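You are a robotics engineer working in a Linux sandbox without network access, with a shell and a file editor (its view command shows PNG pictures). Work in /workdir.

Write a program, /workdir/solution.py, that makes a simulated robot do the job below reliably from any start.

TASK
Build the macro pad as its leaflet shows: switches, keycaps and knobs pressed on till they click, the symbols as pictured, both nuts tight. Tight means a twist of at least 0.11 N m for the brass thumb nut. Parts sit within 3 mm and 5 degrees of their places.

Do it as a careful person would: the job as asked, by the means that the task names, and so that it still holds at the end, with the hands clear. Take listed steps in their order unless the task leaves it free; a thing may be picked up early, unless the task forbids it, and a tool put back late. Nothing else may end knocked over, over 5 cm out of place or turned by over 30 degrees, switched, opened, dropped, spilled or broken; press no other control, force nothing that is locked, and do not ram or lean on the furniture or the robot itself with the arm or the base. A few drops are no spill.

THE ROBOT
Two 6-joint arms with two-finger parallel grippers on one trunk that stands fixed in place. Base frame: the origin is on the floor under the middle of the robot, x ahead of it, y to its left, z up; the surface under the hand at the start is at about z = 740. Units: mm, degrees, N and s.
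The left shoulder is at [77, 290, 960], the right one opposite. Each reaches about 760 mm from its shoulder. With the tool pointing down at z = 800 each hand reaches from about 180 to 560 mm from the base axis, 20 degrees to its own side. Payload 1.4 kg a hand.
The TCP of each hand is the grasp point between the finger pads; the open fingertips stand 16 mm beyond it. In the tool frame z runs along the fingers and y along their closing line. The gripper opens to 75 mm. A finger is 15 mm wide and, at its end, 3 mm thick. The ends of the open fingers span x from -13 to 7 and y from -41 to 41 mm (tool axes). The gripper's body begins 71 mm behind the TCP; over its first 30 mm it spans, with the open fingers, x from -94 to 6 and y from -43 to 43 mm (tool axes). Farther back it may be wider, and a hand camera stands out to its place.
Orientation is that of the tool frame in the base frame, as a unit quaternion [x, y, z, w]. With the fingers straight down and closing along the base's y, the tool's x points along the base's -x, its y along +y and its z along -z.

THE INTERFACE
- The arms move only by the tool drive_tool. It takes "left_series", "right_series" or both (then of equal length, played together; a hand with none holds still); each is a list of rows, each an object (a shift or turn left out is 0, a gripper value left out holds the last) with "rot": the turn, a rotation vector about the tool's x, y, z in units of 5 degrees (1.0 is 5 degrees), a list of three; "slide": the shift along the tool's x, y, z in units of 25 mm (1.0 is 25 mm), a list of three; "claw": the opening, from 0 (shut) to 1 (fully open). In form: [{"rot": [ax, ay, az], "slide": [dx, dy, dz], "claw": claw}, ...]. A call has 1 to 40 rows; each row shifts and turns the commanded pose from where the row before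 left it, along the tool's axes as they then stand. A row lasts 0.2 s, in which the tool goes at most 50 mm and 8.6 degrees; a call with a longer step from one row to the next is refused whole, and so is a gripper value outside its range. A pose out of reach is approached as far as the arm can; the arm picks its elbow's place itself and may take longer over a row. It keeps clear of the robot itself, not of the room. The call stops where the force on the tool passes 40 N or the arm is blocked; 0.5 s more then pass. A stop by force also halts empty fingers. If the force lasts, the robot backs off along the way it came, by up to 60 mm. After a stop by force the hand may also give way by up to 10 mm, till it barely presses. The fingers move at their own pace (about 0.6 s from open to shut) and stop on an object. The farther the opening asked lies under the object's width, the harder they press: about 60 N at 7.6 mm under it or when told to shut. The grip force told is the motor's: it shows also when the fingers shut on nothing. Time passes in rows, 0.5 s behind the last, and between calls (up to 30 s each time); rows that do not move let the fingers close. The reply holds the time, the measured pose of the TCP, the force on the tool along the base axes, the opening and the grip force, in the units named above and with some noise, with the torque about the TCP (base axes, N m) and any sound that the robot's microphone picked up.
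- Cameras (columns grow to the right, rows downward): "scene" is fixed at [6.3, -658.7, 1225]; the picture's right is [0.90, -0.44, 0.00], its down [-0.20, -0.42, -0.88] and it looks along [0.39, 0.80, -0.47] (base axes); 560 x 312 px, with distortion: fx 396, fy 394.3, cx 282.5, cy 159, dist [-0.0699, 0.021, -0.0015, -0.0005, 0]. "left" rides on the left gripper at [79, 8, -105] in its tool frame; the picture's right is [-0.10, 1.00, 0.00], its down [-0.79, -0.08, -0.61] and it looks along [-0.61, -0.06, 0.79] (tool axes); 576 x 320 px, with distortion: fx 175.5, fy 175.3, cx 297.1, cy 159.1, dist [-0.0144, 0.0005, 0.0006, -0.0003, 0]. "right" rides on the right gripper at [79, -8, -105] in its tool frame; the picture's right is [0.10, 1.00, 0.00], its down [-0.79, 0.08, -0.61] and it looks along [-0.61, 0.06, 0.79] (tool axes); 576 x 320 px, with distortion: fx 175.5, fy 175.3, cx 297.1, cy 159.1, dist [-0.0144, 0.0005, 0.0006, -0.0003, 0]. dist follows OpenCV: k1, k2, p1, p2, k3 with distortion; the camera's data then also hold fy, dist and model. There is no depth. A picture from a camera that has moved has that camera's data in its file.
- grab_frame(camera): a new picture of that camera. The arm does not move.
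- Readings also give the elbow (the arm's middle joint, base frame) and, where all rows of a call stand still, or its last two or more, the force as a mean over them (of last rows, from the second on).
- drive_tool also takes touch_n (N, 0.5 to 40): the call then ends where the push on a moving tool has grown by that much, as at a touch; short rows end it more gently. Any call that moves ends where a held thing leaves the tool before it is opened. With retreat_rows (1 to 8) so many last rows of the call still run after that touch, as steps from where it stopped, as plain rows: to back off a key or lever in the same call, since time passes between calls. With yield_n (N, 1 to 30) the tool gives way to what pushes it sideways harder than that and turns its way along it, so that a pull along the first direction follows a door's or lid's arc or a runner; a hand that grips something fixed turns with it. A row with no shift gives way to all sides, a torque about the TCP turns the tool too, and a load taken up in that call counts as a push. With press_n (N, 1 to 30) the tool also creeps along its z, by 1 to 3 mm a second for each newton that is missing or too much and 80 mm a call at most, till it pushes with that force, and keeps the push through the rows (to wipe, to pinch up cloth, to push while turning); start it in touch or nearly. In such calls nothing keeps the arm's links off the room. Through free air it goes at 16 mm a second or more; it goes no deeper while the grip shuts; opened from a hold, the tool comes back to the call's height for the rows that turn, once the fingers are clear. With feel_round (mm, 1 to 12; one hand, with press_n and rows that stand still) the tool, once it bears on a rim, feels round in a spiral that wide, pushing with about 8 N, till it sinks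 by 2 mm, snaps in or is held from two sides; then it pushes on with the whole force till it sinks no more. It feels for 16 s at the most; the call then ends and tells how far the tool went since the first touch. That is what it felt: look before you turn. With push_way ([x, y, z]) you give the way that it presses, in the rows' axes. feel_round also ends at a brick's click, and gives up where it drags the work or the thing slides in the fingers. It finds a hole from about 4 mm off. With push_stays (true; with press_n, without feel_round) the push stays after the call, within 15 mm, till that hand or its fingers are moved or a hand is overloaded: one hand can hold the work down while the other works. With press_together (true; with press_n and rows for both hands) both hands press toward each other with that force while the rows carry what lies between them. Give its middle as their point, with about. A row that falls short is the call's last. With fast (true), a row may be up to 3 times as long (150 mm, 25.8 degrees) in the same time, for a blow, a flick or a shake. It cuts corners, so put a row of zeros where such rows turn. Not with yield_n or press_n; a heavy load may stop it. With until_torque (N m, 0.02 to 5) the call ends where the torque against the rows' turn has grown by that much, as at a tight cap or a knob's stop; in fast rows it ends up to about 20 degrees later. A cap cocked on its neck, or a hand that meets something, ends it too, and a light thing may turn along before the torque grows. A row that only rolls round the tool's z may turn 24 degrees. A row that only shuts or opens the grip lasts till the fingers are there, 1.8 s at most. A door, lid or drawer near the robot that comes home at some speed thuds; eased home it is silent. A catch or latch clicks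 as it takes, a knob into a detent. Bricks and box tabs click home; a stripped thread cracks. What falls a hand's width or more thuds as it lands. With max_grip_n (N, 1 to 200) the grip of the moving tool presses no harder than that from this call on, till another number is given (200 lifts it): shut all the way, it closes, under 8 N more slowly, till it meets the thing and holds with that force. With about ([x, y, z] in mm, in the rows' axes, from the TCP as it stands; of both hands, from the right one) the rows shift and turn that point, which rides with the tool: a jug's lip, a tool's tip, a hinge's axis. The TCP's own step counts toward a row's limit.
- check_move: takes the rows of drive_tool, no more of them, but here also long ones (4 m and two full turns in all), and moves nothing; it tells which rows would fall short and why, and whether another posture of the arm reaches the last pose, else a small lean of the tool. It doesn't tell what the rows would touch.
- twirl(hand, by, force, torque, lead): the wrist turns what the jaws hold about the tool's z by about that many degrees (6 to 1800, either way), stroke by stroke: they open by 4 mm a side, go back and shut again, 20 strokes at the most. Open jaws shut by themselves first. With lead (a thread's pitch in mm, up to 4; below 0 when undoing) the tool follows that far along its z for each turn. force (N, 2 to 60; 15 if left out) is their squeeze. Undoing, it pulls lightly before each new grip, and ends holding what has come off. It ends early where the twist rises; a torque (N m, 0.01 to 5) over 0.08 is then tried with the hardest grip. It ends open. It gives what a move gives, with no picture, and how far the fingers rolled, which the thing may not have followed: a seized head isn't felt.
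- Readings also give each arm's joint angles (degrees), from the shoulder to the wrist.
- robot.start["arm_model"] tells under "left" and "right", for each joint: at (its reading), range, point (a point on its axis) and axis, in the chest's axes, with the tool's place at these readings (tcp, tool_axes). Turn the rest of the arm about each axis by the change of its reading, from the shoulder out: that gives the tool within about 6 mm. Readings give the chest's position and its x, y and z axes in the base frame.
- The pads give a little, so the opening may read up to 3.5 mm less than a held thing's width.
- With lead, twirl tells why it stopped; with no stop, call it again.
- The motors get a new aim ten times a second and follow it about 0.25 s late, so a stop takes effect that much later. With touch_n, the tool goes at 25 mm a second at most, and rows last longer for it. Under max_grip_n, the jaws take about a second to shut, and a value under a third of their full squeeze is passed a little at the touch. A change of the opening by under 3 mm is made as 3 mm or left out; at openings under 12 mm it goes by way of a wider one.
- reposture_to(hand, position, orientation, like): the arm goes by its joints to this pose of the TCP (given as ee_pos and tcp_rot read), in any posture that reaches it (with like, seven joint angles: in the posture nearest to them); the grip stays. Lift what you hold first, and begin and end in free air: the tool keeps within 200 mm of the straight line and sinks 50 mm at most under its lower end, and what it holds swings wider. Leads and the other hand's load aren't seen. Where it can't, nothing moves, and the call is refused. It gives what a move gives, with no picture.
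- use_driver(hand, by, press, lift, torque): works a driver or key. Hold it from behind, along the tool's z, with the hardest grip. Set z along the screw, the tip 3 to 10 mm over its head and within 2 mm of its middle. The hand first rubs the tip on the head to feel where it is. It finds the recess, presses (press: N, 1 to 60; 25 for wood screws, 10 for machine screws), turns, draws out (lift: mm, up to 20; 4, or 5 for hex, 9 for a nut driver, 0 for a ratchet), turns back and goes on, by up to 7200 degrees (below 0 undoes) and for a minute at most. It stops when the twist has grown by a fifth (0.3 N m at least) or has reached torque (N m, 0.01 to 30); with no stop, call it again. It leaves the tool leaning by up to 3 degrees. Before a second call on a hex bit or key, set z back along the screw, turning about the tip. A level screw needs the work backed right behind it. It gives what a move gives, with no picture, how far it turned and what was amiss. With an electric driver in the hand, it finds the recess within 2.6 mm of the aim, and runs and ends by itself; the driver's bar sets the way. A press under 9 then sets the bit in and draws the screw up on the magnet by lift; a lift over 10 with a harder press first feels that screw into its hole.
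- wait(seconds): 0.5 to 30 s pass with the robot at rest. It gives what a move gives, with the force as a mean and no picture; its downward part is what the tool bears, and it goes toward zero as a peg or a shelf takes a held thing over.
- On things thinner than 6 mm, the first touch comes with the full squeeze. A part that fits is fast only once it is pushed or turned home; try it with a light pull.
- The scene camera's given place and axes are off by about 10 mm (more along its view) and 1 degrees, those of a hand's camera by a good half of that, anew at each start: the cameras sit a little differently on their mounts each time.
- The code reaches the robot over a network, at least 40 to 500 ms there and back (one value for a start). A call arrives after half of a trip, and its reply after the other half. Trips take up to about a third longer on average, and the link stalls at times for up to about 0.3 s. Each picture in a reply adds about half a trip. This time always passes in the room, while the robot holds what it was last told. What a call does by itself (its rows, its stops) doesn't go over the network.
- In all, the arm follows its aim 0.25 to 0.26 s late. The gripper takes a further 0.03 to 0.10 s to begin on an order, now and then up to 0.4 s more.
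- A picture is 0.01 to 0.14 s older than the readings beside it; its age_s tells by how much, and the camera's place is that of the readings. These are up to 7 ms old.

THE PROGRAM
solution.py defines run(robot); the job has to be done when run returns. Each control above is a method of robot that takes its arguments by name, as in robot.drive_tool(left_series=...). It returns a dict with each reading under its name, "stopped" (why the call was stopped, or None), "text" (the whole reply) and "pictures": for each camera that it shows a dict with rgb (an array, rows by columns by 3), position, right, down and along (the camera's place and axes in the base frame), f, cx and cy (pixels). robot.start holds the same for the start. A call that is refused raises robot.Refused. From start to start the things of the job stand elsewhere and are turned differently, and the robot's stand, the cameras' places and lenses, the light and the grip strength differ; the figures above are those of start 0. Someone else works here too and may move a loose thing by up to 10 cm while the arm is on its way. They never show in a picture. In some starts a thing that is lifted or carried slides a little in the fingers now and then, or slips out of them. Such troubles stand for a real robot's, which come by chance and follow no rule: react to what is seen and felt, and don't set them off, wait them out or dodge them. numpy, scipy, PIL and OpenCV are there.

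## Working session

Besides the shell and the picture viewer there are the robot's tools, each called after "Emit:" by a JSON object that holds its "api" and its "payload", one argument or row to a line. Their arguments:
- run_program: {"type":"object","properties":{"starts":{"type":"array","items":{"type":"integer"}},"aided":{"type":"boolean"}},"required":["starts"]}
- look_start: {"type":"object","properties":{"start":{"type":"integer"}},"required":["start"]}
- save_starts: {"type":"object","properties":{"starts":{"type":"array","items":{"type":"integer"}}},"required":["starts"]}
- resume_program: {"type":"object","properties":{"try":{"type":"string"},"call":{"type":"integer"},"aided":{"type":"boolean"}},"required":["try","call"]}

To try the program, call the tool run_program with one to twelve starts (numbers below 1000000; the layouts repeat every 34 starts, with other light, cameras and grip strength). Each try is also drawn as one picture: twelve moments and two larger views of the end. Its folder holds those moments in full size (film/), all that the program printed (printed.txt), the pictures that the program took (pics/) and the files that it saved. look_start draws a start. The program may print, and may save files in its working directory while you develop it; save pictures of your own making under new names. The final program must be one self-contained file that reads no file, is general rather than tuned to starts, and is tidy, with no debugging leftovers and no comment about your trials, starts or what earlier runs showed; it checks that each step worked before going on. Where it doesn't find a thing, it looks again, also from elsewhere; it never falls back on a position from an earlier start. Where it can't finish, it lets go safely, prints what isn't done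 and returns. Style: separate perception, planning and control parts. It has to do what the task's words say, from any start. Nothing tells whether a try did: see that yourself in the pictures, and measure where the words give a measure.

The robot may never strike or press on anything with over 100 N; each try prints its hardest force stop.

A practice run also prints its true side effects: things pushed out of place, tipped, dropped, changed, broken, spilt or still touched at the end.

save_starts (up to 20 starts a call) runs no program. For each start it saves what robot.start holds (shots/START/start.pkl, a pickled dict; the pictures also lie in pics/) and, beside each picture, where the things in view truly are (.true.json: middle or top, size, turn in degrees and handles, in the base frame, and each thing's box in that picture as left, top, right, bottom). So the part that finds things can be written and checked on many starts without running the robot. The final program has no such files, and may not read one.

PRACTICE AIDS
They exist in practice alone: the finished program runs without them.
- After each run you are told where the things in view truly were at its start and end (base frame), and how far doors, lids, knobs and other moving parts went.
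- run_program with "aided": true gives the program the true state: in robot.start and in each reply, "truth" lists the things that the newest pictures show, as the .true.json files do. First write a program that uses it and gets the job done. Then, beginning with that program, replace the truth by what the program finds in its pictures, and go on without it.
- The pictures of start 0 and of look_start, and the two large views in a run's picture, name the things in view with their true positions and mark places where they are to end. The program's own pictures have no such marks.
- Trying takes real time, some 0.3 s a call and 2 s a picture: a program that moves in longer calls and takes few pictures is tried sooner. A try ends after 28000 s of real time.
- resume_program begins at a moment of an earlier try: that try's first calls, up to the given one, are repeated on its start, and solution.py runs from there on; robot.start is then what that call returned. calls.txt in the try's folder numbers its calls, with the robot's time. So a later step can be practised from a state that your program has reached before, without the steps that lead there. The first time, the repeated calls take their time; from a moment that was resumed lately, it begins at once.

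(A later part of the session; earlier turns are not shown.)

```bash
cd /workdir; cat src/g_planning.py
```

```text
# =============================================================================
# Planning: how to take a part, and where to put it down on the way
# =============================================================================
YAWS = np.arange(-180, 180, 15.0)
LEANS = np.array([-35, -25, -12, 0, 10, 20, 30, 38, 45.0])
DOWN = np.array([[tool_down(yaw, lean) for lean in LEANS] for yaw in YAWS])
HOVER = 22.0
REGRASP_COST = 9.0
OUTER = np.vstack([corners(*block_) for block_ in (PALM, CAMERA, WRIST, ((-4, -41, 0), (7, 41, 16)))] + [(0, 0, -270)])


def hand_points(opening):
    """Points on the hand's surface, close together near the fingertips, and the room that each needs."""
    points = []
    for z in (16, 13, 10, 7, 3, -1, -6, -12, -22, -35, -50):
        back, thick = (np.interp(-z, -FINGER[:, 0], FINGER[:, i]) for i in (1, 2))
        across = np.linspace(back, FINGER_FRONT, 5 if z > 0 else 6)
        points += [(x, side * (opening / 2 + t), z) for x in across for side in (-1, 1) for t in (0, thick)]
    points += [(x, y, -64) for x in np.linspace(-94, 8, 6) for y in np.linspace(-47, 47, 5)]
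    points += [p for block_ in (PALM, CAMERA, WRIST) for p in corners(*block_)]
    points = np.array(points)
    return points, np.clip(0.06 * (np.linalg.norm(points - (0, 0, FINGER_TIP), axis=1) - 20), 0, 7)


def outer_points(tools):
    """The corners of the hand in one pose or in each of a stack."""
    return OUTER @ np.swapaxes(tools[..., :3, :3], -1, -2) + tools[..., None, :3, 3]


class Leaflet:
    """The leaflet behind the board, a sheet that leans back from its foot. Till it has been seen,
    it is taken to stand close to the board."""

    def __init__(self):
        self.stand((BOARD[0] + 60, 0), 0)

    def stand(self, foot, yaw):
        width, height = LEAFLET
        self.pose = pose(rot_z(yaw) @ rot_y(LEAFLET_LEAN), (*foot, TABLE_Z))
        self.normal = -self.pose[:3, 0]
        self.sheet = box(self.pose, (-3, -width - 4, 0), (3, width + 4, height))
        self.solid = (*box(self.pose, (-2, -width - 6, -60), (150, width + 6, height + 5)), 0)

    def room(self, tools):
        return distance(outer_points(tools), self.solid).min(-1)


class Part:
    """A small part, and the seat that it has been put on, if any. One that is not `sure` needs a new look."""

    def __init__(self, kind, T):
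        self.kind, self.pose, self.seat, self.sure = kind, T, None, True
        self.votes = np.zeros(4)

    @property
    def upright(self):
        return tilt_of(self.pose) < 10

    def vote(self, picture):
        """Weighs a keycap's symbol in one more picture. Tells whether that turned the keycap."""
        if self.kind.family != "keycap" or not self.upright:
            return False
        self.votes += symbol_votes(picture, self.kind, self.pose)
        best = self.votes.argmax()
        self.pose, self.votes = self.pose @ pose(rot_z(90 * best)), np.roll(self.votes, -best)
        return best != 0

    @property
    def legible(self):
        return self.kind.family != "keycap" or not self.upright or self.votes[0] - self.votes[1:].max() > 45

    def solid(self):
        half = self.kind.width / 2
        return self.pose, np.array([half, half, self.kind.height / 2]), 1.5 if self.kind.period else half


class Seat:
    """A place on the case. The part's underside is at the height `mouth` as it enters and has found its way
    once it is `sunk` lower. The `forces` press it down to `home`; a nut is screwed down instead."""
    SIZES = {"switch": (0.0, 1.5, -6.0, (15,)), "keycap": (9.8, 1.0, 7.0, (14, 22)),
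             "nut": (STUD_HEIGHT, 1.7, FRAME_HEIGHT, ()), "knob": (SHAFT_HEIGHT, 0.9, 6.5, (12, 20, 28))}
    YAW = -90.0

    def __init__(self, case, kind, y):
        self.case, self.kind, self.y = case, kind, y
        self.mouth, self.sunk, self.home, self.forces = self.SIZES[kind.family]

    def at(self, height):
        return self.case.pose @ pose(rot_z(self.YAW), (0, self.y, height + self.kind.height / 2))


def distance(points, solid):
    """How far points lie outside a box whose upright edges are rounded."""
    T, half, radius = solid
    out = np.abs((points - T[:3, 3]) @ T[:3, :3]) - half
    for a, b, rounding in ((0, 1, radius), (0, 2, 0)):
        u, v = out[..., a] + rounding, out[..., b] + rounding
        out[..., a] = np.hypot(np.maximum(u, 0), np.maximum(v, 0)) + np.minimum(np.maximum(u, v), 0) - rounding
    return out[..., 0]


def clearance(tools, opening, solids):
    """The room between the hand and the table or these solids, for each of a stack of tool poses."""
    local, room = hand_points(opening)
    points = local @ tools[:, :3, :3].transpose(0, 2, 1) + tools[:, None, :3, 3]
    least = (points[..., 2] - TABLE_Z - room).min(1)
    for solid in solids:
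        T, half, _ = solid
        near = np.linalg.norm(points[..., :2] - T[:2, 3], axis=-1) < np.linalg.norm(half) + 15
        near &= points[..., 2] < T[2, 3] + np.abs(T[2, :3]) @ half + 15
        gaps = np.full(near.shape, 15.0)
        gaps[near] = distance(points[near], solid)
        least = np.minimum(least, (gaps - room).min(1))
    return least


def room_cost(room):
    return np.where(room > -0.5, np.maximum(2.5 - room, 0) ** 2, np.inf)


def reach_cost(arm, tools, hover=HOVER, ease=16.0):
    """A stretched arm is unsteady: the cost grows as the joints' margin falls under `ease`."""
    above = tools.copy()
    above[..., 2, 3] += hover
    margin = np.minimum(arm.margin(tools), arm.margin(above) + 3)
    return np.where(margin > 1, (np.maximum(ease - margin, 0) / 5) ** 2, np.inf) + arm.crowding(tools)


def lean_cost(leans):
    return np.where(leans > 0, leans / 14, -leans / 9)


def tool_poses(R, middles, offset):
    """Tool poses of orientations R that have a part's middle at this offset; stacks are broadcast."""
    places = middles - (R @ np.asarray(offset, float)[..., None])[..., 0]
    T = np.zeros(places.shape[:-1] + (4, 4))
    T[..., :3, :3], T[..., :3, 3], T[..., 3, 3] = R, places, 1
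    return T


def pad_point(lean):
    """Where a part's middle should lie between the finger pads: near the lowest corner of a leaning hand."""
    return np.stack(np.broadcast_arrays(1.5 + 2.5 * np.clip(np.divide(lean, 20), -1.4, 1), 0.0, 13.0), -1)


def square_yaws(kind, R):
    """The yaws of the tool at which the fingers close squarely on the part's sides."""
    if not kind.period and abs(R[2, 2]) > 0.97:
        return YAWS
    normals = R.T[:2] if kind.period else [unit(np.cross(UP, R[:, 2]))]
    return np.array([wrap(np.degrees(np.arctan2(-n[0], n[1])) + half) for n in normals if abs(n[2]) < 0.5
                     for half in (0, 180)])


def squared(kind, R):
    """The part's orientation in the tool frame once the fingers have pressed its sides flat."""
    normal = max(R.T[:2], key=lambda n: abs(n[1])) if kind.period else unit(np.eye(3)[1] - R[1, 2] * R[:, 2])
    return exp_rot(np.cross(normal * np.sign(normal[1]), (0, 1, 0))) @ R


def free_spots(solids):
    """Places on the mat, off the case's way, where a part may be put down, and a cost for the cramped ones."""
    spots = np.array([(x, y, 8) for x in np.arange(-96, 97, 24.0) for y in np.arange(-275, 276, 25.0)])
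    spots = spots[~inside(spots, (90, 160), (CASE_X, 0))]
    room = np.min([distance(spots, solid) for solid in solids[1:]], axis=0)
    return spots[room > 21], 0.1 * np.maximum(45 - room[room > 21], 0)


def free_spot(arm, solids):
    """A pose of the tool, as it leans now, in which it sets the held part down on a free place."""
    spots, cramped = free_spots(solids)
    axes = np.array([rot_z(yaw) @ arm.tool[:3, :3] for yaw in YAWS])
    tools = tool_poses(axes, spots[:, None], arm.hold[:3, 3])
    costs = reach_cost(arm, tools) + cramped[:, None] + np.linalg.norm(spots - arm.tool[:3, 3], axis=1)[:, None] / 200
    tools, costs = tools.reshape(-1, 4, 4), costs.ravel()
    best = np.argsort(costs)[:60]
    return tools[best[(costs[best] + np.minimum(room_cost(clearance(tools[best], 28, solids[1:])), 50)).argmin()]]


class Grip:
    """One way to take a part: the arm, the tool's pose and the part's pose in the tool frame."""

    def __init__(self, arm, part, tool, yaw, lean, opening, square, cost):
        self.arm, self.tool, self.yaw, self.lean = arm, tool, yaw, lean
        self.opening, self.square, self.cost = opening, square, cost
        self.hold = inverse(tool) @ part.pose
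        if square:
            self.hold[:3, :3] = squared(part.kind, self.hold[:3, :3])


class Planner:
    """Chooses the next pick of a part, and either its seat or a free spot on the mat to take it to.
    After failures, `whim` adds chance to the costs, so that other ways get their turn."""
    SHIFTS = [((0, 0, 0), 0.0), ((0, 0, 1.4), 0.7), ((-2.5, 0, 0.5), 2.0), ((2.5, 0, 0.5), 2.0)]
    GAPS = [(5.0, 0.0), (3.0, 1.5), (1.8, 4.0)]

    def __init__(self, arms, solids, part, seat, whim):
        self.arms, self.solids, self.part, self.kind, self.seat = arms, solids, part, part.kind, seat
        self.whim = whim
        self.grips = sorted(self._grips(), key=lambda grip: grip.cost)
        self.entries = [self._entry_costs(arm) for arm in arms]

    def _grips(self):
        R, middle = self.part.pose[:3, :3], self.part.pose[:3, 3]
        middle = middle + UP * (self.kind is SWITCH and self.part.upright)
        true_yaws = square_yaws(self.kind, R)
        others = [yaw for yaw in YAWS if np.abs(wrap(true_yaws - yaw)).min(initial=90) > 10]
        if abs(R[2, 2]) < 0.97:
            others += list(wrap(true_yaws + 90))
        for i, yaw in enumerate(np.r_[true_yaws, others]):
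            square = i < len(true_yaws)
            skew = abs(wrap(true_yaws - yaw, 90)).min(initial=20)
            leans = LEANS if square else LEANS[2:]
            width = np.ptp(self.kind.points @ (R.T @ tool_down(yaw)[:, 1]))
            axes = np.array([tool_down(yaw, lean) for lean in leans])
            offsets = pad_point(leans * (R[2, 2] > 0.97 or not square))[:, None] + [shift for shift, _ in self.SHIFTS]
            tools = tool_poses(axes[:, None], middle, offsets)
            flat = tools.reshape(-1, 4, 4)
            reach = [reach_cost(arm, tools) for arm in self.arms]
            if not np.isfinite(reach).any():
                continue
            shut = clearance(flat, width, self.solids)
            costs = np.array([room_cost(np.minimum(clearance(flat, width + 2 * gap, self.solids), shut)) + extra
                              for gap, extra in self.GAPS]).reshape(len(self.GAPS), *tools.shape[:2])
            costs += np.array([extra for _, extra in self.SHIFTS]) + skew / 6
            for arm, arm_cost in zip(self.arms, reach):
                for j, lean in enumerate(leans):
                    total = costs[:, j] + arm_cost[j]
                    gap, shift = np.unravel_index(total.argmin(), total.shape)
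                    if np.isfinite(total.min()):
                        yield Grip(arm, self.part, tools[j, shift], yaw, lean, width + 2 * self.GAPS[gap][0], square,
                                   total.min() + self.whim())

    def _entry_costs(self, arm):
        """The cost of fitting the part, for each yaw (from the case's) and lean of the tool."""
        entry = self.seat.at(self.seat.mouth)
        tools = tool_poses(self.seat.case.pose[:3, :3] @ DOWN, entry[:3, 3], pad_point(LEANS))
        cost = reach_cost(arm, tools, 12, 23) + lean_cost(LEANS)
        possible = np.isfinite(cost)
        tools[..., 2, 3] -= 3
        room = clearance(tools[possible], self.kind.width + 2, self.solids)
        cost[possible] += np.where(room > -2.5, np.maximum(2 - room, 0), np.inf)
        return cost + self.whim(cost.shape)

    def _fits(self, spin):
        """The yaws, as indices, at which a tool that is turned by `spin` from the part can fit it."""
        if not self.kind.period:
            return np.arange(len(YAWS))
        return np.flatnonzero(np.abs(wrap(YAWS - spin - self.seat.YAW, self.kind.period)) < 7.6)

    def _entry(self, arm, R, yaw, lean):
        """The least cost, and the yaw for it, of fitting an upright part of orientation R from this grip."""
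        fits = self._fits(yaw - yaw_of(R))
        costs = self.entries[self.arms.index(arm)][fits, np.searchsorted(LEANS, lean)]
        return costs.min(), YAWS[fits[costs.argmin()]]

    def direct(self):
        """The best way straight to the seat: (cost, grip, yaw of the tool there)."""
        ways = [(np.inf, None, None)]
        for grip in self.grips if self.part.upright else []:
            if grip.square:
                cost, yaw = self._entry(grip.arm, self.part.pose, grip.yaw, grip.lean)
                ways.append((grip.cost + cost, grip, yaw))
        return min(ways, key=lambda way: way[0])

    def _landing(self, R):
        """The tilt in which a part let go in this orientation comes to rest, and the risk that it does not."""
        tilt = tilt_of(R)
        rest = min(self.kind.rests, key=lambda rest: abs(rest - tilt) - 6 * (rest == 0))
        return rest, ((rest - tilt) / 11) ** 2 + 8 * (abs(rest - tilt) > 33)

    def _next_grips(self, R):
        """For a part at rest in orientation R: (arm's index, yaw, lean's index, cost of what is then left)."""
        tilt = tilt_of(R)
        for yaw in square_yaws(self.kind, R):
            for j, lean in enumerate(LEANS):
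                for i, arm in enumerate(self.arms):
                    if tilt < 1:
                        left = self._entry(arm, R, yaw, lean)[0]
                    else:
                        turned = [tool_down(0, end) @ tool_down(yaw, lean).T @ R for end in LEANS[[0, -1]]]
                        left = min(REGRASP_COST * (1.5 + 1.5 * np.ceil(rest / 110) + 3 * (rest > tilt - 20)) + risk
                                   for rest, risk in map(self._landing, turned))
                    if np.isfinite(left):
                        yield i, yaw, j, left

    def staged(self):
        """The best way to a spot on the mat that brings the part nearer to its seat: (cost, grip, tool's pose there)."""
        spots, cramped = free_spots(self.solids)
        tools = tool_poses(DOWN, spots[:, None, None], pad_point(0))
        reach = np.array([reach_cost(arm, tools) for arm in self.arms])
        prospects, ways = {}, []
        for grip in self.grips:
            for j, lean in enumerate(LEANS):
                R = tool_down(0, lean) @ grip.hold[:3, :3]
                rest, risk = self._landing(R)
                if lean != grip.lean and (self.part.upright or not grip.square):
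                    continue
                R = turn(unit(np.cross(UP, R[:, 2])), np.radians(rest - tilt_of(R))) @ R if tilt_of(R) % 180 > 0.1 else R
                key = rest, tuple(np.rint(wrap(square_yaws(self.kind, R)[:1]) / 15)), round(yaw_of(R) / 15) * bool(
                    self.kind.period), tuple(np.rint(R[:, 2]))
                if key not in prospects:
                    prospects[key] = np.full(reach.shape[1:3], np.inf)
                    for i, yaw, k, left in self._next_grips(R):
                        costs = np.roll(reach[i, :, :, k], -round(yaw / 15), axis=1) + left
                        prospects[key] = np.minimum(prospects[key], costs)
                costs = reach[self.arms.index(grip.arm), :, :, j] + prospects[key]
                costs = costs + cramped[:, None] + np.linalg.norm(spots - self.part.pose[:3, 3], axis=1)[:, None] / 300
                costs += grip.cost + risk + REGRASP_COST + abs(lean) / 40
                for best in np.argsort(costs, axis=None)[:6]:
                    spot, yaw = np.unravel_index(best, costs.shape)
                    ways.append((costs[spot, yaw], grip, spots[spot], DOWN[yaw, j]))
        best = np.inf, None, None
        for cost, grip, spot, axes in sorted(ways, key=lambda way: way[0]):
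            if cost >= best[0]:
                break
            tool = resting(self.kind, axes @ grip.hold[:3, :3], spot) @ inverse(grip.hold)
            tool[2, 3] += max(0, 1.2 - apply(tool, hand_points(0)[0])[:, 2].min())
            cost += room_cost(clearance(tool[None], grip.opening, self.solids[1:]) - 1)[0]
            best = min(best, (cost, grip, tool), key=lambda way: way[0])
        return best


SIGHT = rot_y(-23) @ UP                   # the line from the camera that runs clear of the fingers, in tool axes
LOOK_OPENING = 20.0


def best_view(arms, solids, point, distances, others, whim):
    """The arm and the tool's pose for a picture of the point, from another side than these pictures."""
    ways = []
    for arm in arms:
        for rank, far in enumerate(distances):
            tools = tool_poses(DOWN[:, 2:7].reshape(-1, 3, 3), point, arm.model.mount[:3, 3] + far * SIGHT)
            rays = tools[:, :3, :3] @ SIGHT
            cost = reach_cost(arm, tools, 0) + 2 * rank + 3 * arm.parked + whim(len(tools))
            cost += ((np.degrees(np.arccos(-rays[:, 2])) - 35) / 14) ** 2
            cost += tools[:, :2, 0] @ (np.clip(point[:2], -BOARD + 60, BOARD - 60) - point[:2]) / 60
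            for other in others:
                cost += 8 * np.exp(-((rays - unit(point - other.eye)) ** 2).sum(1) / 0.5 ** 2)
            cost += 10 * behind(point - 3 * UP, point - far * rays, [solid[:2] for solid in solids])
            ways += [(value, arm, tool) for value, tool in zip(cost, tools) if np.isfinite(value)]
    for _, arm, tool in sorted(ways, key=lambda way: way[0]):
        if arm.leaflet.room(tool) > 20 and clearance(tool[None], LOOK_OPENING, solids)[0] > 7:
            return arm, tool
    return None, None


def best_grasp(arms, solids, places, yaws, opening, offset, whim):
    """The cheapest way to have a point of the hand at each of these poses in turn: (cost, arm, yaw, lean)."""
    leans = LEANS[3:8]
    axes = np.array([[tool_down(yaw, lean) for lean in leans] for yaw in yaws])
    tools = np.array([T @ tool_poses(axes, np.zeros(3), offset) for T in places])
    room = room_cost(clearance(tools[0].reshape(-1, 4, 4), opening, solids)).reshape(axes.shape[:2])
    costs = np.array([reach_cost(arm, tools, 15, 23).sum(0) + room + lean_cost(leans) for arm in arms])
    costs += whim(costs.shape)
    arm, yaw, lean = np.unravel_index(costs.argmin(), costs.shape)
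    return costs.min(), arms[arm], yaws[yaw], leans[lean]


def nut_tool(middle, yaw, lean):
    """The tool's pose for turning a nut by its knurled rim."""
    return tool_poses(tool_down(yaw, lean), middle + 2 * UP, pad_point(lean) - 1.5 * UP)


def best_stroke(arms, solids, middle):
    """The longest easy stroke round a nut: the arm, the tool's lean and its yaws, clockwise."""
    yaws, ways = np.arange(200, -201, -5.0), []
    for lean in LEANS[3:7]:
        tools = np.array([nut_tool(middle, yaw, lean) for yaw in yaws])
        free = clearance(tools, NUT.width + 9, solids) > 0
        for arm in arms:
            easy = np.r_[False, free & (arm.margin(tools) > 9) & (arm.plinth_room(tools) > 15), False]
            for first, last in np.flatnonzero(np.diff(easy)).reshape(-1, 2):
                spare = max(0, last - first - (25 if lean else 37)) // 2
                stroke = yaws[first + spare:last - spare]
                ways.append((np.ptp(stroke) - 2 * lean + spare, arm, lean, stroke))
    return max(ways, key=lambda way: way[0], default=(0, None, 0, []))[1:]
```

```bash
cd /workdir; cat src/h_arm.py src/i_cell.py
```

```text
# =============================================================================
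# Control: one arm
# =============================================================================
class Trouble(Exception):
    """A step did not go as planned."""


class Missing(Trouble):
    """A thing is not where it was, or has left the fingers."""


class Arm:
    """Drives one arm in its joint space, against the joints' friction and softness."""
    STIFFNESS = np.array([80, 80, 80, 10, 10, 10.0])      # N m / rad
    STICKY = np.radians([0.5, 0.25, 0.3, 1.0, 1.0, 1.0])  # how readily each joint is used for a correction
    MOST_LEAD = np.radians([[-1], [1]]) * [1.0, 1.5, 1.5, 2.0, 2.0, 4.0]
    KICK = np.radians([0.2, 0.3, 0.4, 0.4, 0.4, 0.4])
    SAFE_Z = 75.0

    def __init__(self, robot, hand, leaflet):
        self.robot, self.hand, self.leaflet = robot, hand, leaflet
        self.held = self.hold = None
        self.clicks, self.parked = 0, False
        self.side = 1 if hand == "left" else -1
        self.kinematics = Kinematics(robot.start, hand)
        self.model = HandModel(self.kinematics, Picture(robot.start["pictures"][hand]))
        self.q = self.aim = self.kinematics.zero
        self.command = self.kinematics.tool
        self.band = np.radians([[-0.27, -0.95, -0.9, -0.2, -0.38, -0.33], [0.27, 0.95, 0.3, 0.55, 0.38, 0.33]])
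        self.read(robot.start)

    @property
    def lead(self):
        return self.aim - self.q

    @property
    def tool(self):
        return self.model.tool(self.q, self.lead)

    def set_joints(self, q):
        self.model.moved(q - self.q)
        self.q = q

    def read(self, reply):
        def value(name):
            return reply[f"{self.hand}_{name}"]

        q = np.radians(value("joint angles"))[Kinematics.JOINTS]
        T, J = self.kinematics.jacobian(q)
        error = difference(T, pose(Rotation.from_quat(value("tcp_rot")).as_matrix(), value("ee_pos")))
        weight = np.r_[np.full(3, 15.0), np.full(3, 1000.0)]
        J = J * weight[:, None]
        self.set_joints(q + np.linalg.solve(J.T @ J + 1500 ** 2 * np.eye(6), J.T @ (weight * error)))
        self.opening, self.grip, self.force = value("opening"), value("grip_force"), np.array(value("contact_force"))
        self.torque = np.array(value("wrist_torque"))
        sounds = [line for line in reply["text"].splitlines() if line.startswith("heard")]
        self.clicks += sum("snap" in line or "click" in line for line in sounds)
        log("reply", self, reply)

    def margin(self, T):
        return self.kinematics.margin(self.model.joints(T))

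    def resync(self):
        self.aim, self.command = self.q, self.kinematics.forward(self.q)

    def play(self, aims, opening=None, **options):
        """Commands these joint angles, a row each. Returns why the arm stopped early, if it did."""
        path, command, last = [], self.command, self.aim
        for aim in aims:
            size = difference(command, self.kinematics.forward(aim))
            count = int(max(np.linalg.norm(size[:3]) / 42, np.degrees(np.linalg.norm(size[3:])) / 7.5)) + 1
            for i in range(1, count + 1):
                q = last + (aim - last) * i / count
                step = inverse(command) @ self.kinematics.forward(q)
                step[:3, 3] = step[:3, 3].round(1)
                rot = (np.degrees(log_rot(step[:3, :3])) / 5).round(2)
                row = {"rot": rot.tolist(), "slide": (step[:3, 3] / 25).tolist()}
                if opening is not None:
                    row["claw"] = float(np.clip(opening / WIDEST, 0, 1))
                command = command @ pose(exp_rot(np.radians(rot) * 5), step[:3, 3])
                path.append((row, q, command))
            last = aim
        for i in range(0, len(path), 40):
            part = path[i:i + 40]
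            reply = self.robot.drive_tool(**{f"{self.hand}_series": [row for row, _, _ in part]}, **options)
            self.read(reply)
            _, self.aim, self.command = part[-1]
            if reply["stopped"] or "out of reach" in reply["text"]:
                self.resync()
                return reply["stopped"] or "out of reach"
        return None

    def fingers(self, opening, rows=1, **options):
        """Works the fingers, with every joint resting in the middle of its friction."""
        return self.play([self.q + self.band.mean(0)] * rows, opening, **options)

    def follow(self, joints, opening=None, **options):
        """Goes through these joint angles, aiming ahead of each by as much as friction holds back."""
        lead, last, aims, run = self.lead, self.q, [], np.zeros(6)
        for q in joints:
            step = q - last
            run = np.where(run * step > 0, run, 0) + step
            lead = np.clip(lead + np.where(np.abs(run) > 0.003, 4 * step, 0), *self.band)
            aims.append(q + lead)
            last = q
        stopped = self.play(aims, opening, **options)
        if not stopped:
            for j in np.flatnonzero(np.abs(run) > 0.04):
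                way = int(run[j] > 0)
                self.band[way, j] += 0.15 * np.clip(self.lead[j] - self.band[way, j], -0.01, 0.01)
        return stopped

    def crowding(self, tools):
        """A cost that grows as the hand nears the robot's own plinth."""
        return np.where((room := self.plinth_room(tools)) > 6, (np.maximum(25 - room, 0) / 8) ** 2, np.inf)

    def plinth_room(self, tools):
        points = outer_points(inverse(self.model.base) @ tools)
        u, v = points[..., 0] - PLINTH[0], points[..., 2] - PLINTH[1]
        return (np.hypot(np.maximum(u, 0), np.maximum(v, 0)) + np.minimum(np.maximum(u, v), 0)).min(-1)

    def within_reach(self, T):
        """The pose, drawn toward the shoulder as far as it takes to reach it."""
        inward = unit((apply(self.model.base, self.kinematics.points[0]) - T[:3, 3]) * (1, 1, 0))
        poses = np.array([shifted(T, inward * d) for d in range(0, 80, 3)])
        return poses[np.argmax(np.minimum(self.margin(poses), 3))]

    def eased(self, T, floor):
        """A pose on the way, moved clear of the things on the table, the leaflet and the plinth."""
        T = raised(T, max(0, floor - T[2, 3]))
        T = shifted(T, self.leaflet.normal * max(0, 22 - self.leaflet.room(T)))
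        return self.within_reach(shifted(T, np.array([0.7, 0, 0.7]) * max(0, 22 - self.plinth_room(T))))

    @staticmethod
    def line(start, end, step):
        """Poses along the straight line between two."""
        way = difference(start, end)
        count = int(max(np.linalg.norm(way[:3]), np.degrees(np.linalg.norm(way[3:])) * 4) / step) + 1
        return np.array([nudged(start, way * (i + 1) / count) for i in range(count)])

    def slide(self, T, step=10.0, **options):
        """A straight move."""
        joints = self.model.joints(self.line(self.tool, T, step))
        if self.kinematics.margin(joints).min() < -5:
            raise Trouble("a pose is out of reach")
        return self.follow(joints, **options)

    def travel(self, T, opening=None, height=SAFE_Z):
        """Goes up, across at a safe height and down to the pose."""
        now = self.tool
        tops = [raised(P, max(0, height - P[2, 3])) for P in (now, T)]
        up, down = ([self.within_reach(P) for P in self.line(*ends, 12)] for ends in ((now, tops[0]), (T, tops[1])))
        start, end = self.model.joints(np.array([up[-1], down[-1]]))
        count = int(np.degrees(np.abs(end - start) * (2, 2, 1.5, 1, 1, 1)).max() / 7) + 1
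        across = []
        for i in range(1, count):
            q = start + (end - start) * i / count
            eased = self.model.joints(self.eased(self.model.tool(q), height))
            across.append(eased if self.kinematics.margin(eased) > 0 and np.abs(eased - q).max() < 1 else q)
        joints = [*self.model.joints(np.array(up)), *across, end, *self.model.joints(np.array(down[::-1] + [T]))]
        stopped = self.follow(joints, opening)
        if stopped:
            raise Trouble(f"the {self.hand} arm was stopped: {stopped}")

    def rise(self, height):
        return self.slide(self.within_reach(raised(self.tool, height)), 5)

    def park(self):
        """Goes out of the other arm's way, high over the table's side."""
        if not self.parked:
            self.travel(self.model.base @ pose(tool_down(20 * self.side), (260, 450 * self.side, 960)))
            self.parked = True

    def correct(self, error, point):
        """One small step that takes out this error of a point of the hand, by the nimbler joints."""
        weight = np.r_[np.full(3, 1 / 0.4), np.full(3, 1 / np.radians(1.0))]
        J = self.model.jacobian(self.q, self.lead, point) * weight[:, None]
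        scale = self.STICKY * max(1.0, np.linalg.norm(error[:3]) / 3, np.degrees(np.linalg.norm(error[3:])))
        step = np.linalg.solve(J.T @ J + np.diag(scale ** -2), J.T @ (weight * error))
        edge_lead = np.where(step > 0, self.band[1], self.band[0])
        wanted = np.clip(np.abs(step) / np.radians(0.15), 0, 1)
        slack = np.maximum((0.5 * edge_lead - self.lead) * np.sign(step), 0) * np.sign(step)
        lead = self.lead + 0.8 * step + wanted ** 2 * slack
        return self.play([self.q + np.clip(lead, *(self.band + self.MOST_LEAD))])

    def settle(self, T, across=0.7, along=1.0, point=(0, 0, 10), tries=12):
        """Corrects till a point of the hand is within these distances, level and in height, of its goal."""
        for attempt in range(tries + 1):
            error = self.error(T, point)
            if (np.linalg.norm(error[:2]) < across and abs(error[2]) < along
                    and np.linalg.norm(error[3:]) < np.radians(1.5)):
                return True
            if attempt < tries:
                error[2] = np.sign(error[2]) * max(abs(error[2]) - along / 3, 0)
                if self.correct(error, apply(self.tool, point)):
                    break
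        return False

    def error(self, T, point=(0, 0, 10)):
        offset = pose(p=point)
        return difference(self.tool @ offset, T @ offset)

    def peck(self, T, trim, lift, depth):
        """Lifts the hand and lowers it through the pose T. Every joint makes its last move the same way each
        time, so the hand lands where it did before, but for the change of `trim`."""
        above, through, below = self.model.joints(np.array([raised(T, h) for h in (lift, 1.5, -depth)]))
        way = np.where(np.abs(below - above) > 0.002, np.sign(below - above), (1, 1, 1, 1, -1, 1))
        ahead, back = (np.where(way * side > 0, self.band[1], self.band[0]) for side in (1, -1))
        extra = np.linalg.solve(self.model.jacobian(self.q, 0, T[:3, 3]), trim)
        out = above - way * np.maximum(self.KICK - np.abs(through - above), 0) + back + extra
        down = [through + (below - through) * share + ahead + extra for share in np.linspace(0, 1, 4)]
        return self.play([self.q + back + extra, out, out, down[0], *down])

    def load(self, force, point, torque=(0, 0, 0)):
        """The change of aim with which the hand pushes with this force (N) and torque (N m) at a point."""
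        J = self.model.jacobian(self.q, self.lead, point)
        return J.T @ np.r_[np.asarray(force) / 1000, torque] / self.STIFFNESS


# =============================================================================
# Control: both arms and what is known of the room
# =============================================================================
def planar(shift, turn_deg):
    return spread((shift, shift, 0.01), (0.002, 0.002, turn_deg))


class Cell:
    """Takes pictures and keeps the poses of the hands, the case and the frame up to date."""

    def __init__(self, robot):
        self.robot = robot
        self.leaflet = Leaflet()
        self.arms = [Arm(robot, hand, self.leaflet) for hand in HANDS]
        self.parts = []
        self.framed = False
        self.board = Body(board_edges())
        self.case = Body(case_edges(), pose(p=(CASE_X, 0, CASE_HEIGHT)), planar(1, 0.4),
                         [box(np.eye(4), (*-PLATE, -CASE_HEIGHT), (*PLATE, 0))])
        self.frame = Body(frame_edges(), pose(p=(FRAME_X, 0, RAIL_HEIGHT)), planar(1, 0.4), frame_boxes())

    def use(self, arm):
        """Makes room for one arm to work."""
        self.arms[1 - self.arms.index(arm)].park()
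        arm.parked = False

    def loose(self, kind=None):
        return [part for part in self.parts if not part.seat and kind in (None, part.kind)]

    def forget(self, part):
        self.parts = [other for other in self.parts if other is not part]

    def fixtures(self):
        """The board, then all else but the leaflet and the small parts, as boxes."""
        boxes = [box(np.eye(4), (*-BOARD, TABLE_Z), (*BOARD, 0))]
        boxes += [box(pose(p=(*pad, 0)), (-PAD_HALF, -PAD_HALF, 0), (PAD_HALF, PAD_HALF, PAD_HEIGHT)) for pad in PADS]
        boxes += [box(pose(p=(FRAME_X, y, 0)), (*-RAIL, 0), (*RAIL, RAIL_HEIGHT)) for y in RAILS_Y]
        boxes += [box(self.case.pose, (-4, y - 4, 0), (4, y + 4, SHAFT_HEIGHT)) for y in STUDS_Y + SHAFTS_Y]
        return boxes + self.case.solids()[:1] + [box(self.frame.pose, (*-PLATE, -RAIL_HEIGHT), (*PLATE, FRAME_HEIGHT))]

    def solids(self, but=None):
        """All that a hand could run into, the board first."""
        return ([(T, half, 0) for T, half in self.fixtures()] + [self.leaflet.solid]
                + [part.solid() for part in self.parts if part is not but])

    def floor(self, points):
        """The height on which a part would lie at these points."""
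        height = ground(points)
        level = np.concatenate([np.asarray(points, float)[..., :2], height[..., None]], -1)
        for body, top in ((self.case, 0), (self.frame, FRAME_HEIGHT)):
            over = inside(apply(inverse(body.pose), level), PLATE)
            height = np.where(over, np.maximum(height, body.pose[2, 3] + top), height)
        return height

    def snap(self, arm):
        reply = self.robot.grab_frame(camera=arm.hand)
        log("frame", arm, reply)
        return Picture(reply["pictures"][arm.hand])

    def mask(self, arm, picture):
        picture.pose = arm.model.mount
        for hull in hand_hulls(arm.opening):
            picture.hide(hull)

    def locate(self, arm, picture, widen=0.0, least=0.45):
        """Fits the camera's pose, and those of the case and the frame, to a picture. Tells whether they suit it."""
        predicted, covariance, H = arm.model.predict(arm.q, arm.lead)
        covariance = 2 * covariance + spread(0.5 + widen, 0.15 + widen / 4)
        bodies = [self.board, self.case] + [self.frame] * (not self.framed and arm.held is not self.frame)
        sigma = np.sqrt(np.diag(covariance) + np.diag(self.case.covariance) * (1, 1, 1, 0, 0, 0))
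        reach = np.clip(2.5 * picture.K[0, 0] * (sigma[:3].max() / max(predicted[2, 3], 100) + sigma[3:].max()), 4, 36)
        before, hidden = [body.pose for body in bodies], picture.hidden.copy()
        screens = [part.solid()[:2] for part in self.parts if part is not arm.held]
        if arm.held is self.frame:
            screens.append(box(arm.tool @ arm.hold, (*-PLATE - 1.5, 0), (*PLATE + 1.5, FRAME_HEIGHT)))
        elif arm.held:
            picture.pose = arm.model.mount
            picture.hide(apply(arm.hold, 1.1 * arm.held.kind.points))
        picture.pose = predicted
        fit = EdgeFit(picture, covariance, bodies, screens).run(reach)
        picture.hidden = hidden
        strays = [body for body in bodies[1:] if body.seen > 70 and body.found < 0.25 * body.seen]
        steady = [body for body in bodies if body not in strays]
        suits = sum(body.found for body in steady) > least * (sum(body.seen for body in steady) + 10)
        log("locate", suits, [(body.found, body.seen) for body in bodies], difference(predicted, picture.pose))
        for body, T in zip(bodies[1:], before[1:]):
            if suits and body in steady:
                body.covariance = fit.block(body) + planar(0.05, 0.02)
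                body.lost &= body.found < 40
            else:
                body.pose, body.lost = T, body.lost or suits
        if suits:
            arm.model.learn(H, difference(predicted, picture.pose), covariance, fit.block(picture))
        else:
            picture.pose = predicted
        self.follow_case()
        return suits

    def look(self, arm):
        picture = self.snap(arm)
        self.mask(arm, picture)
        picture.located = self.locate(arm, picture) or self.board.seen > 40 and self.locate(arm, picture, 5)
        return picture

    def follow_case(self):
        """What is on the case goes with it."""
        if self.framed:
            self.frame.pose = self.case.pose
        for part in self.parts:
            if part.seat:
                part.pose = part.seat.at(part.seat.home)

    def update_case(self):
        """The edges that the case shows, with what has been put on it."""
        filled = [part.seat.y for part in self.parts if part.seat]
        self.case.edges = case_edges([i for i, y in enumerate(SOCKETS_Y) if y not in filled])
        if self.framed:
            self.case.edges = frame_edges(False)
            self.case.boxes = self.case.boxes[:1] + frame_boxes()
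        self.follow_case()

    def doubt_case(self, shift):
        self.case.covariance = self.case.covariance + planar(shift, shift / 2)
```

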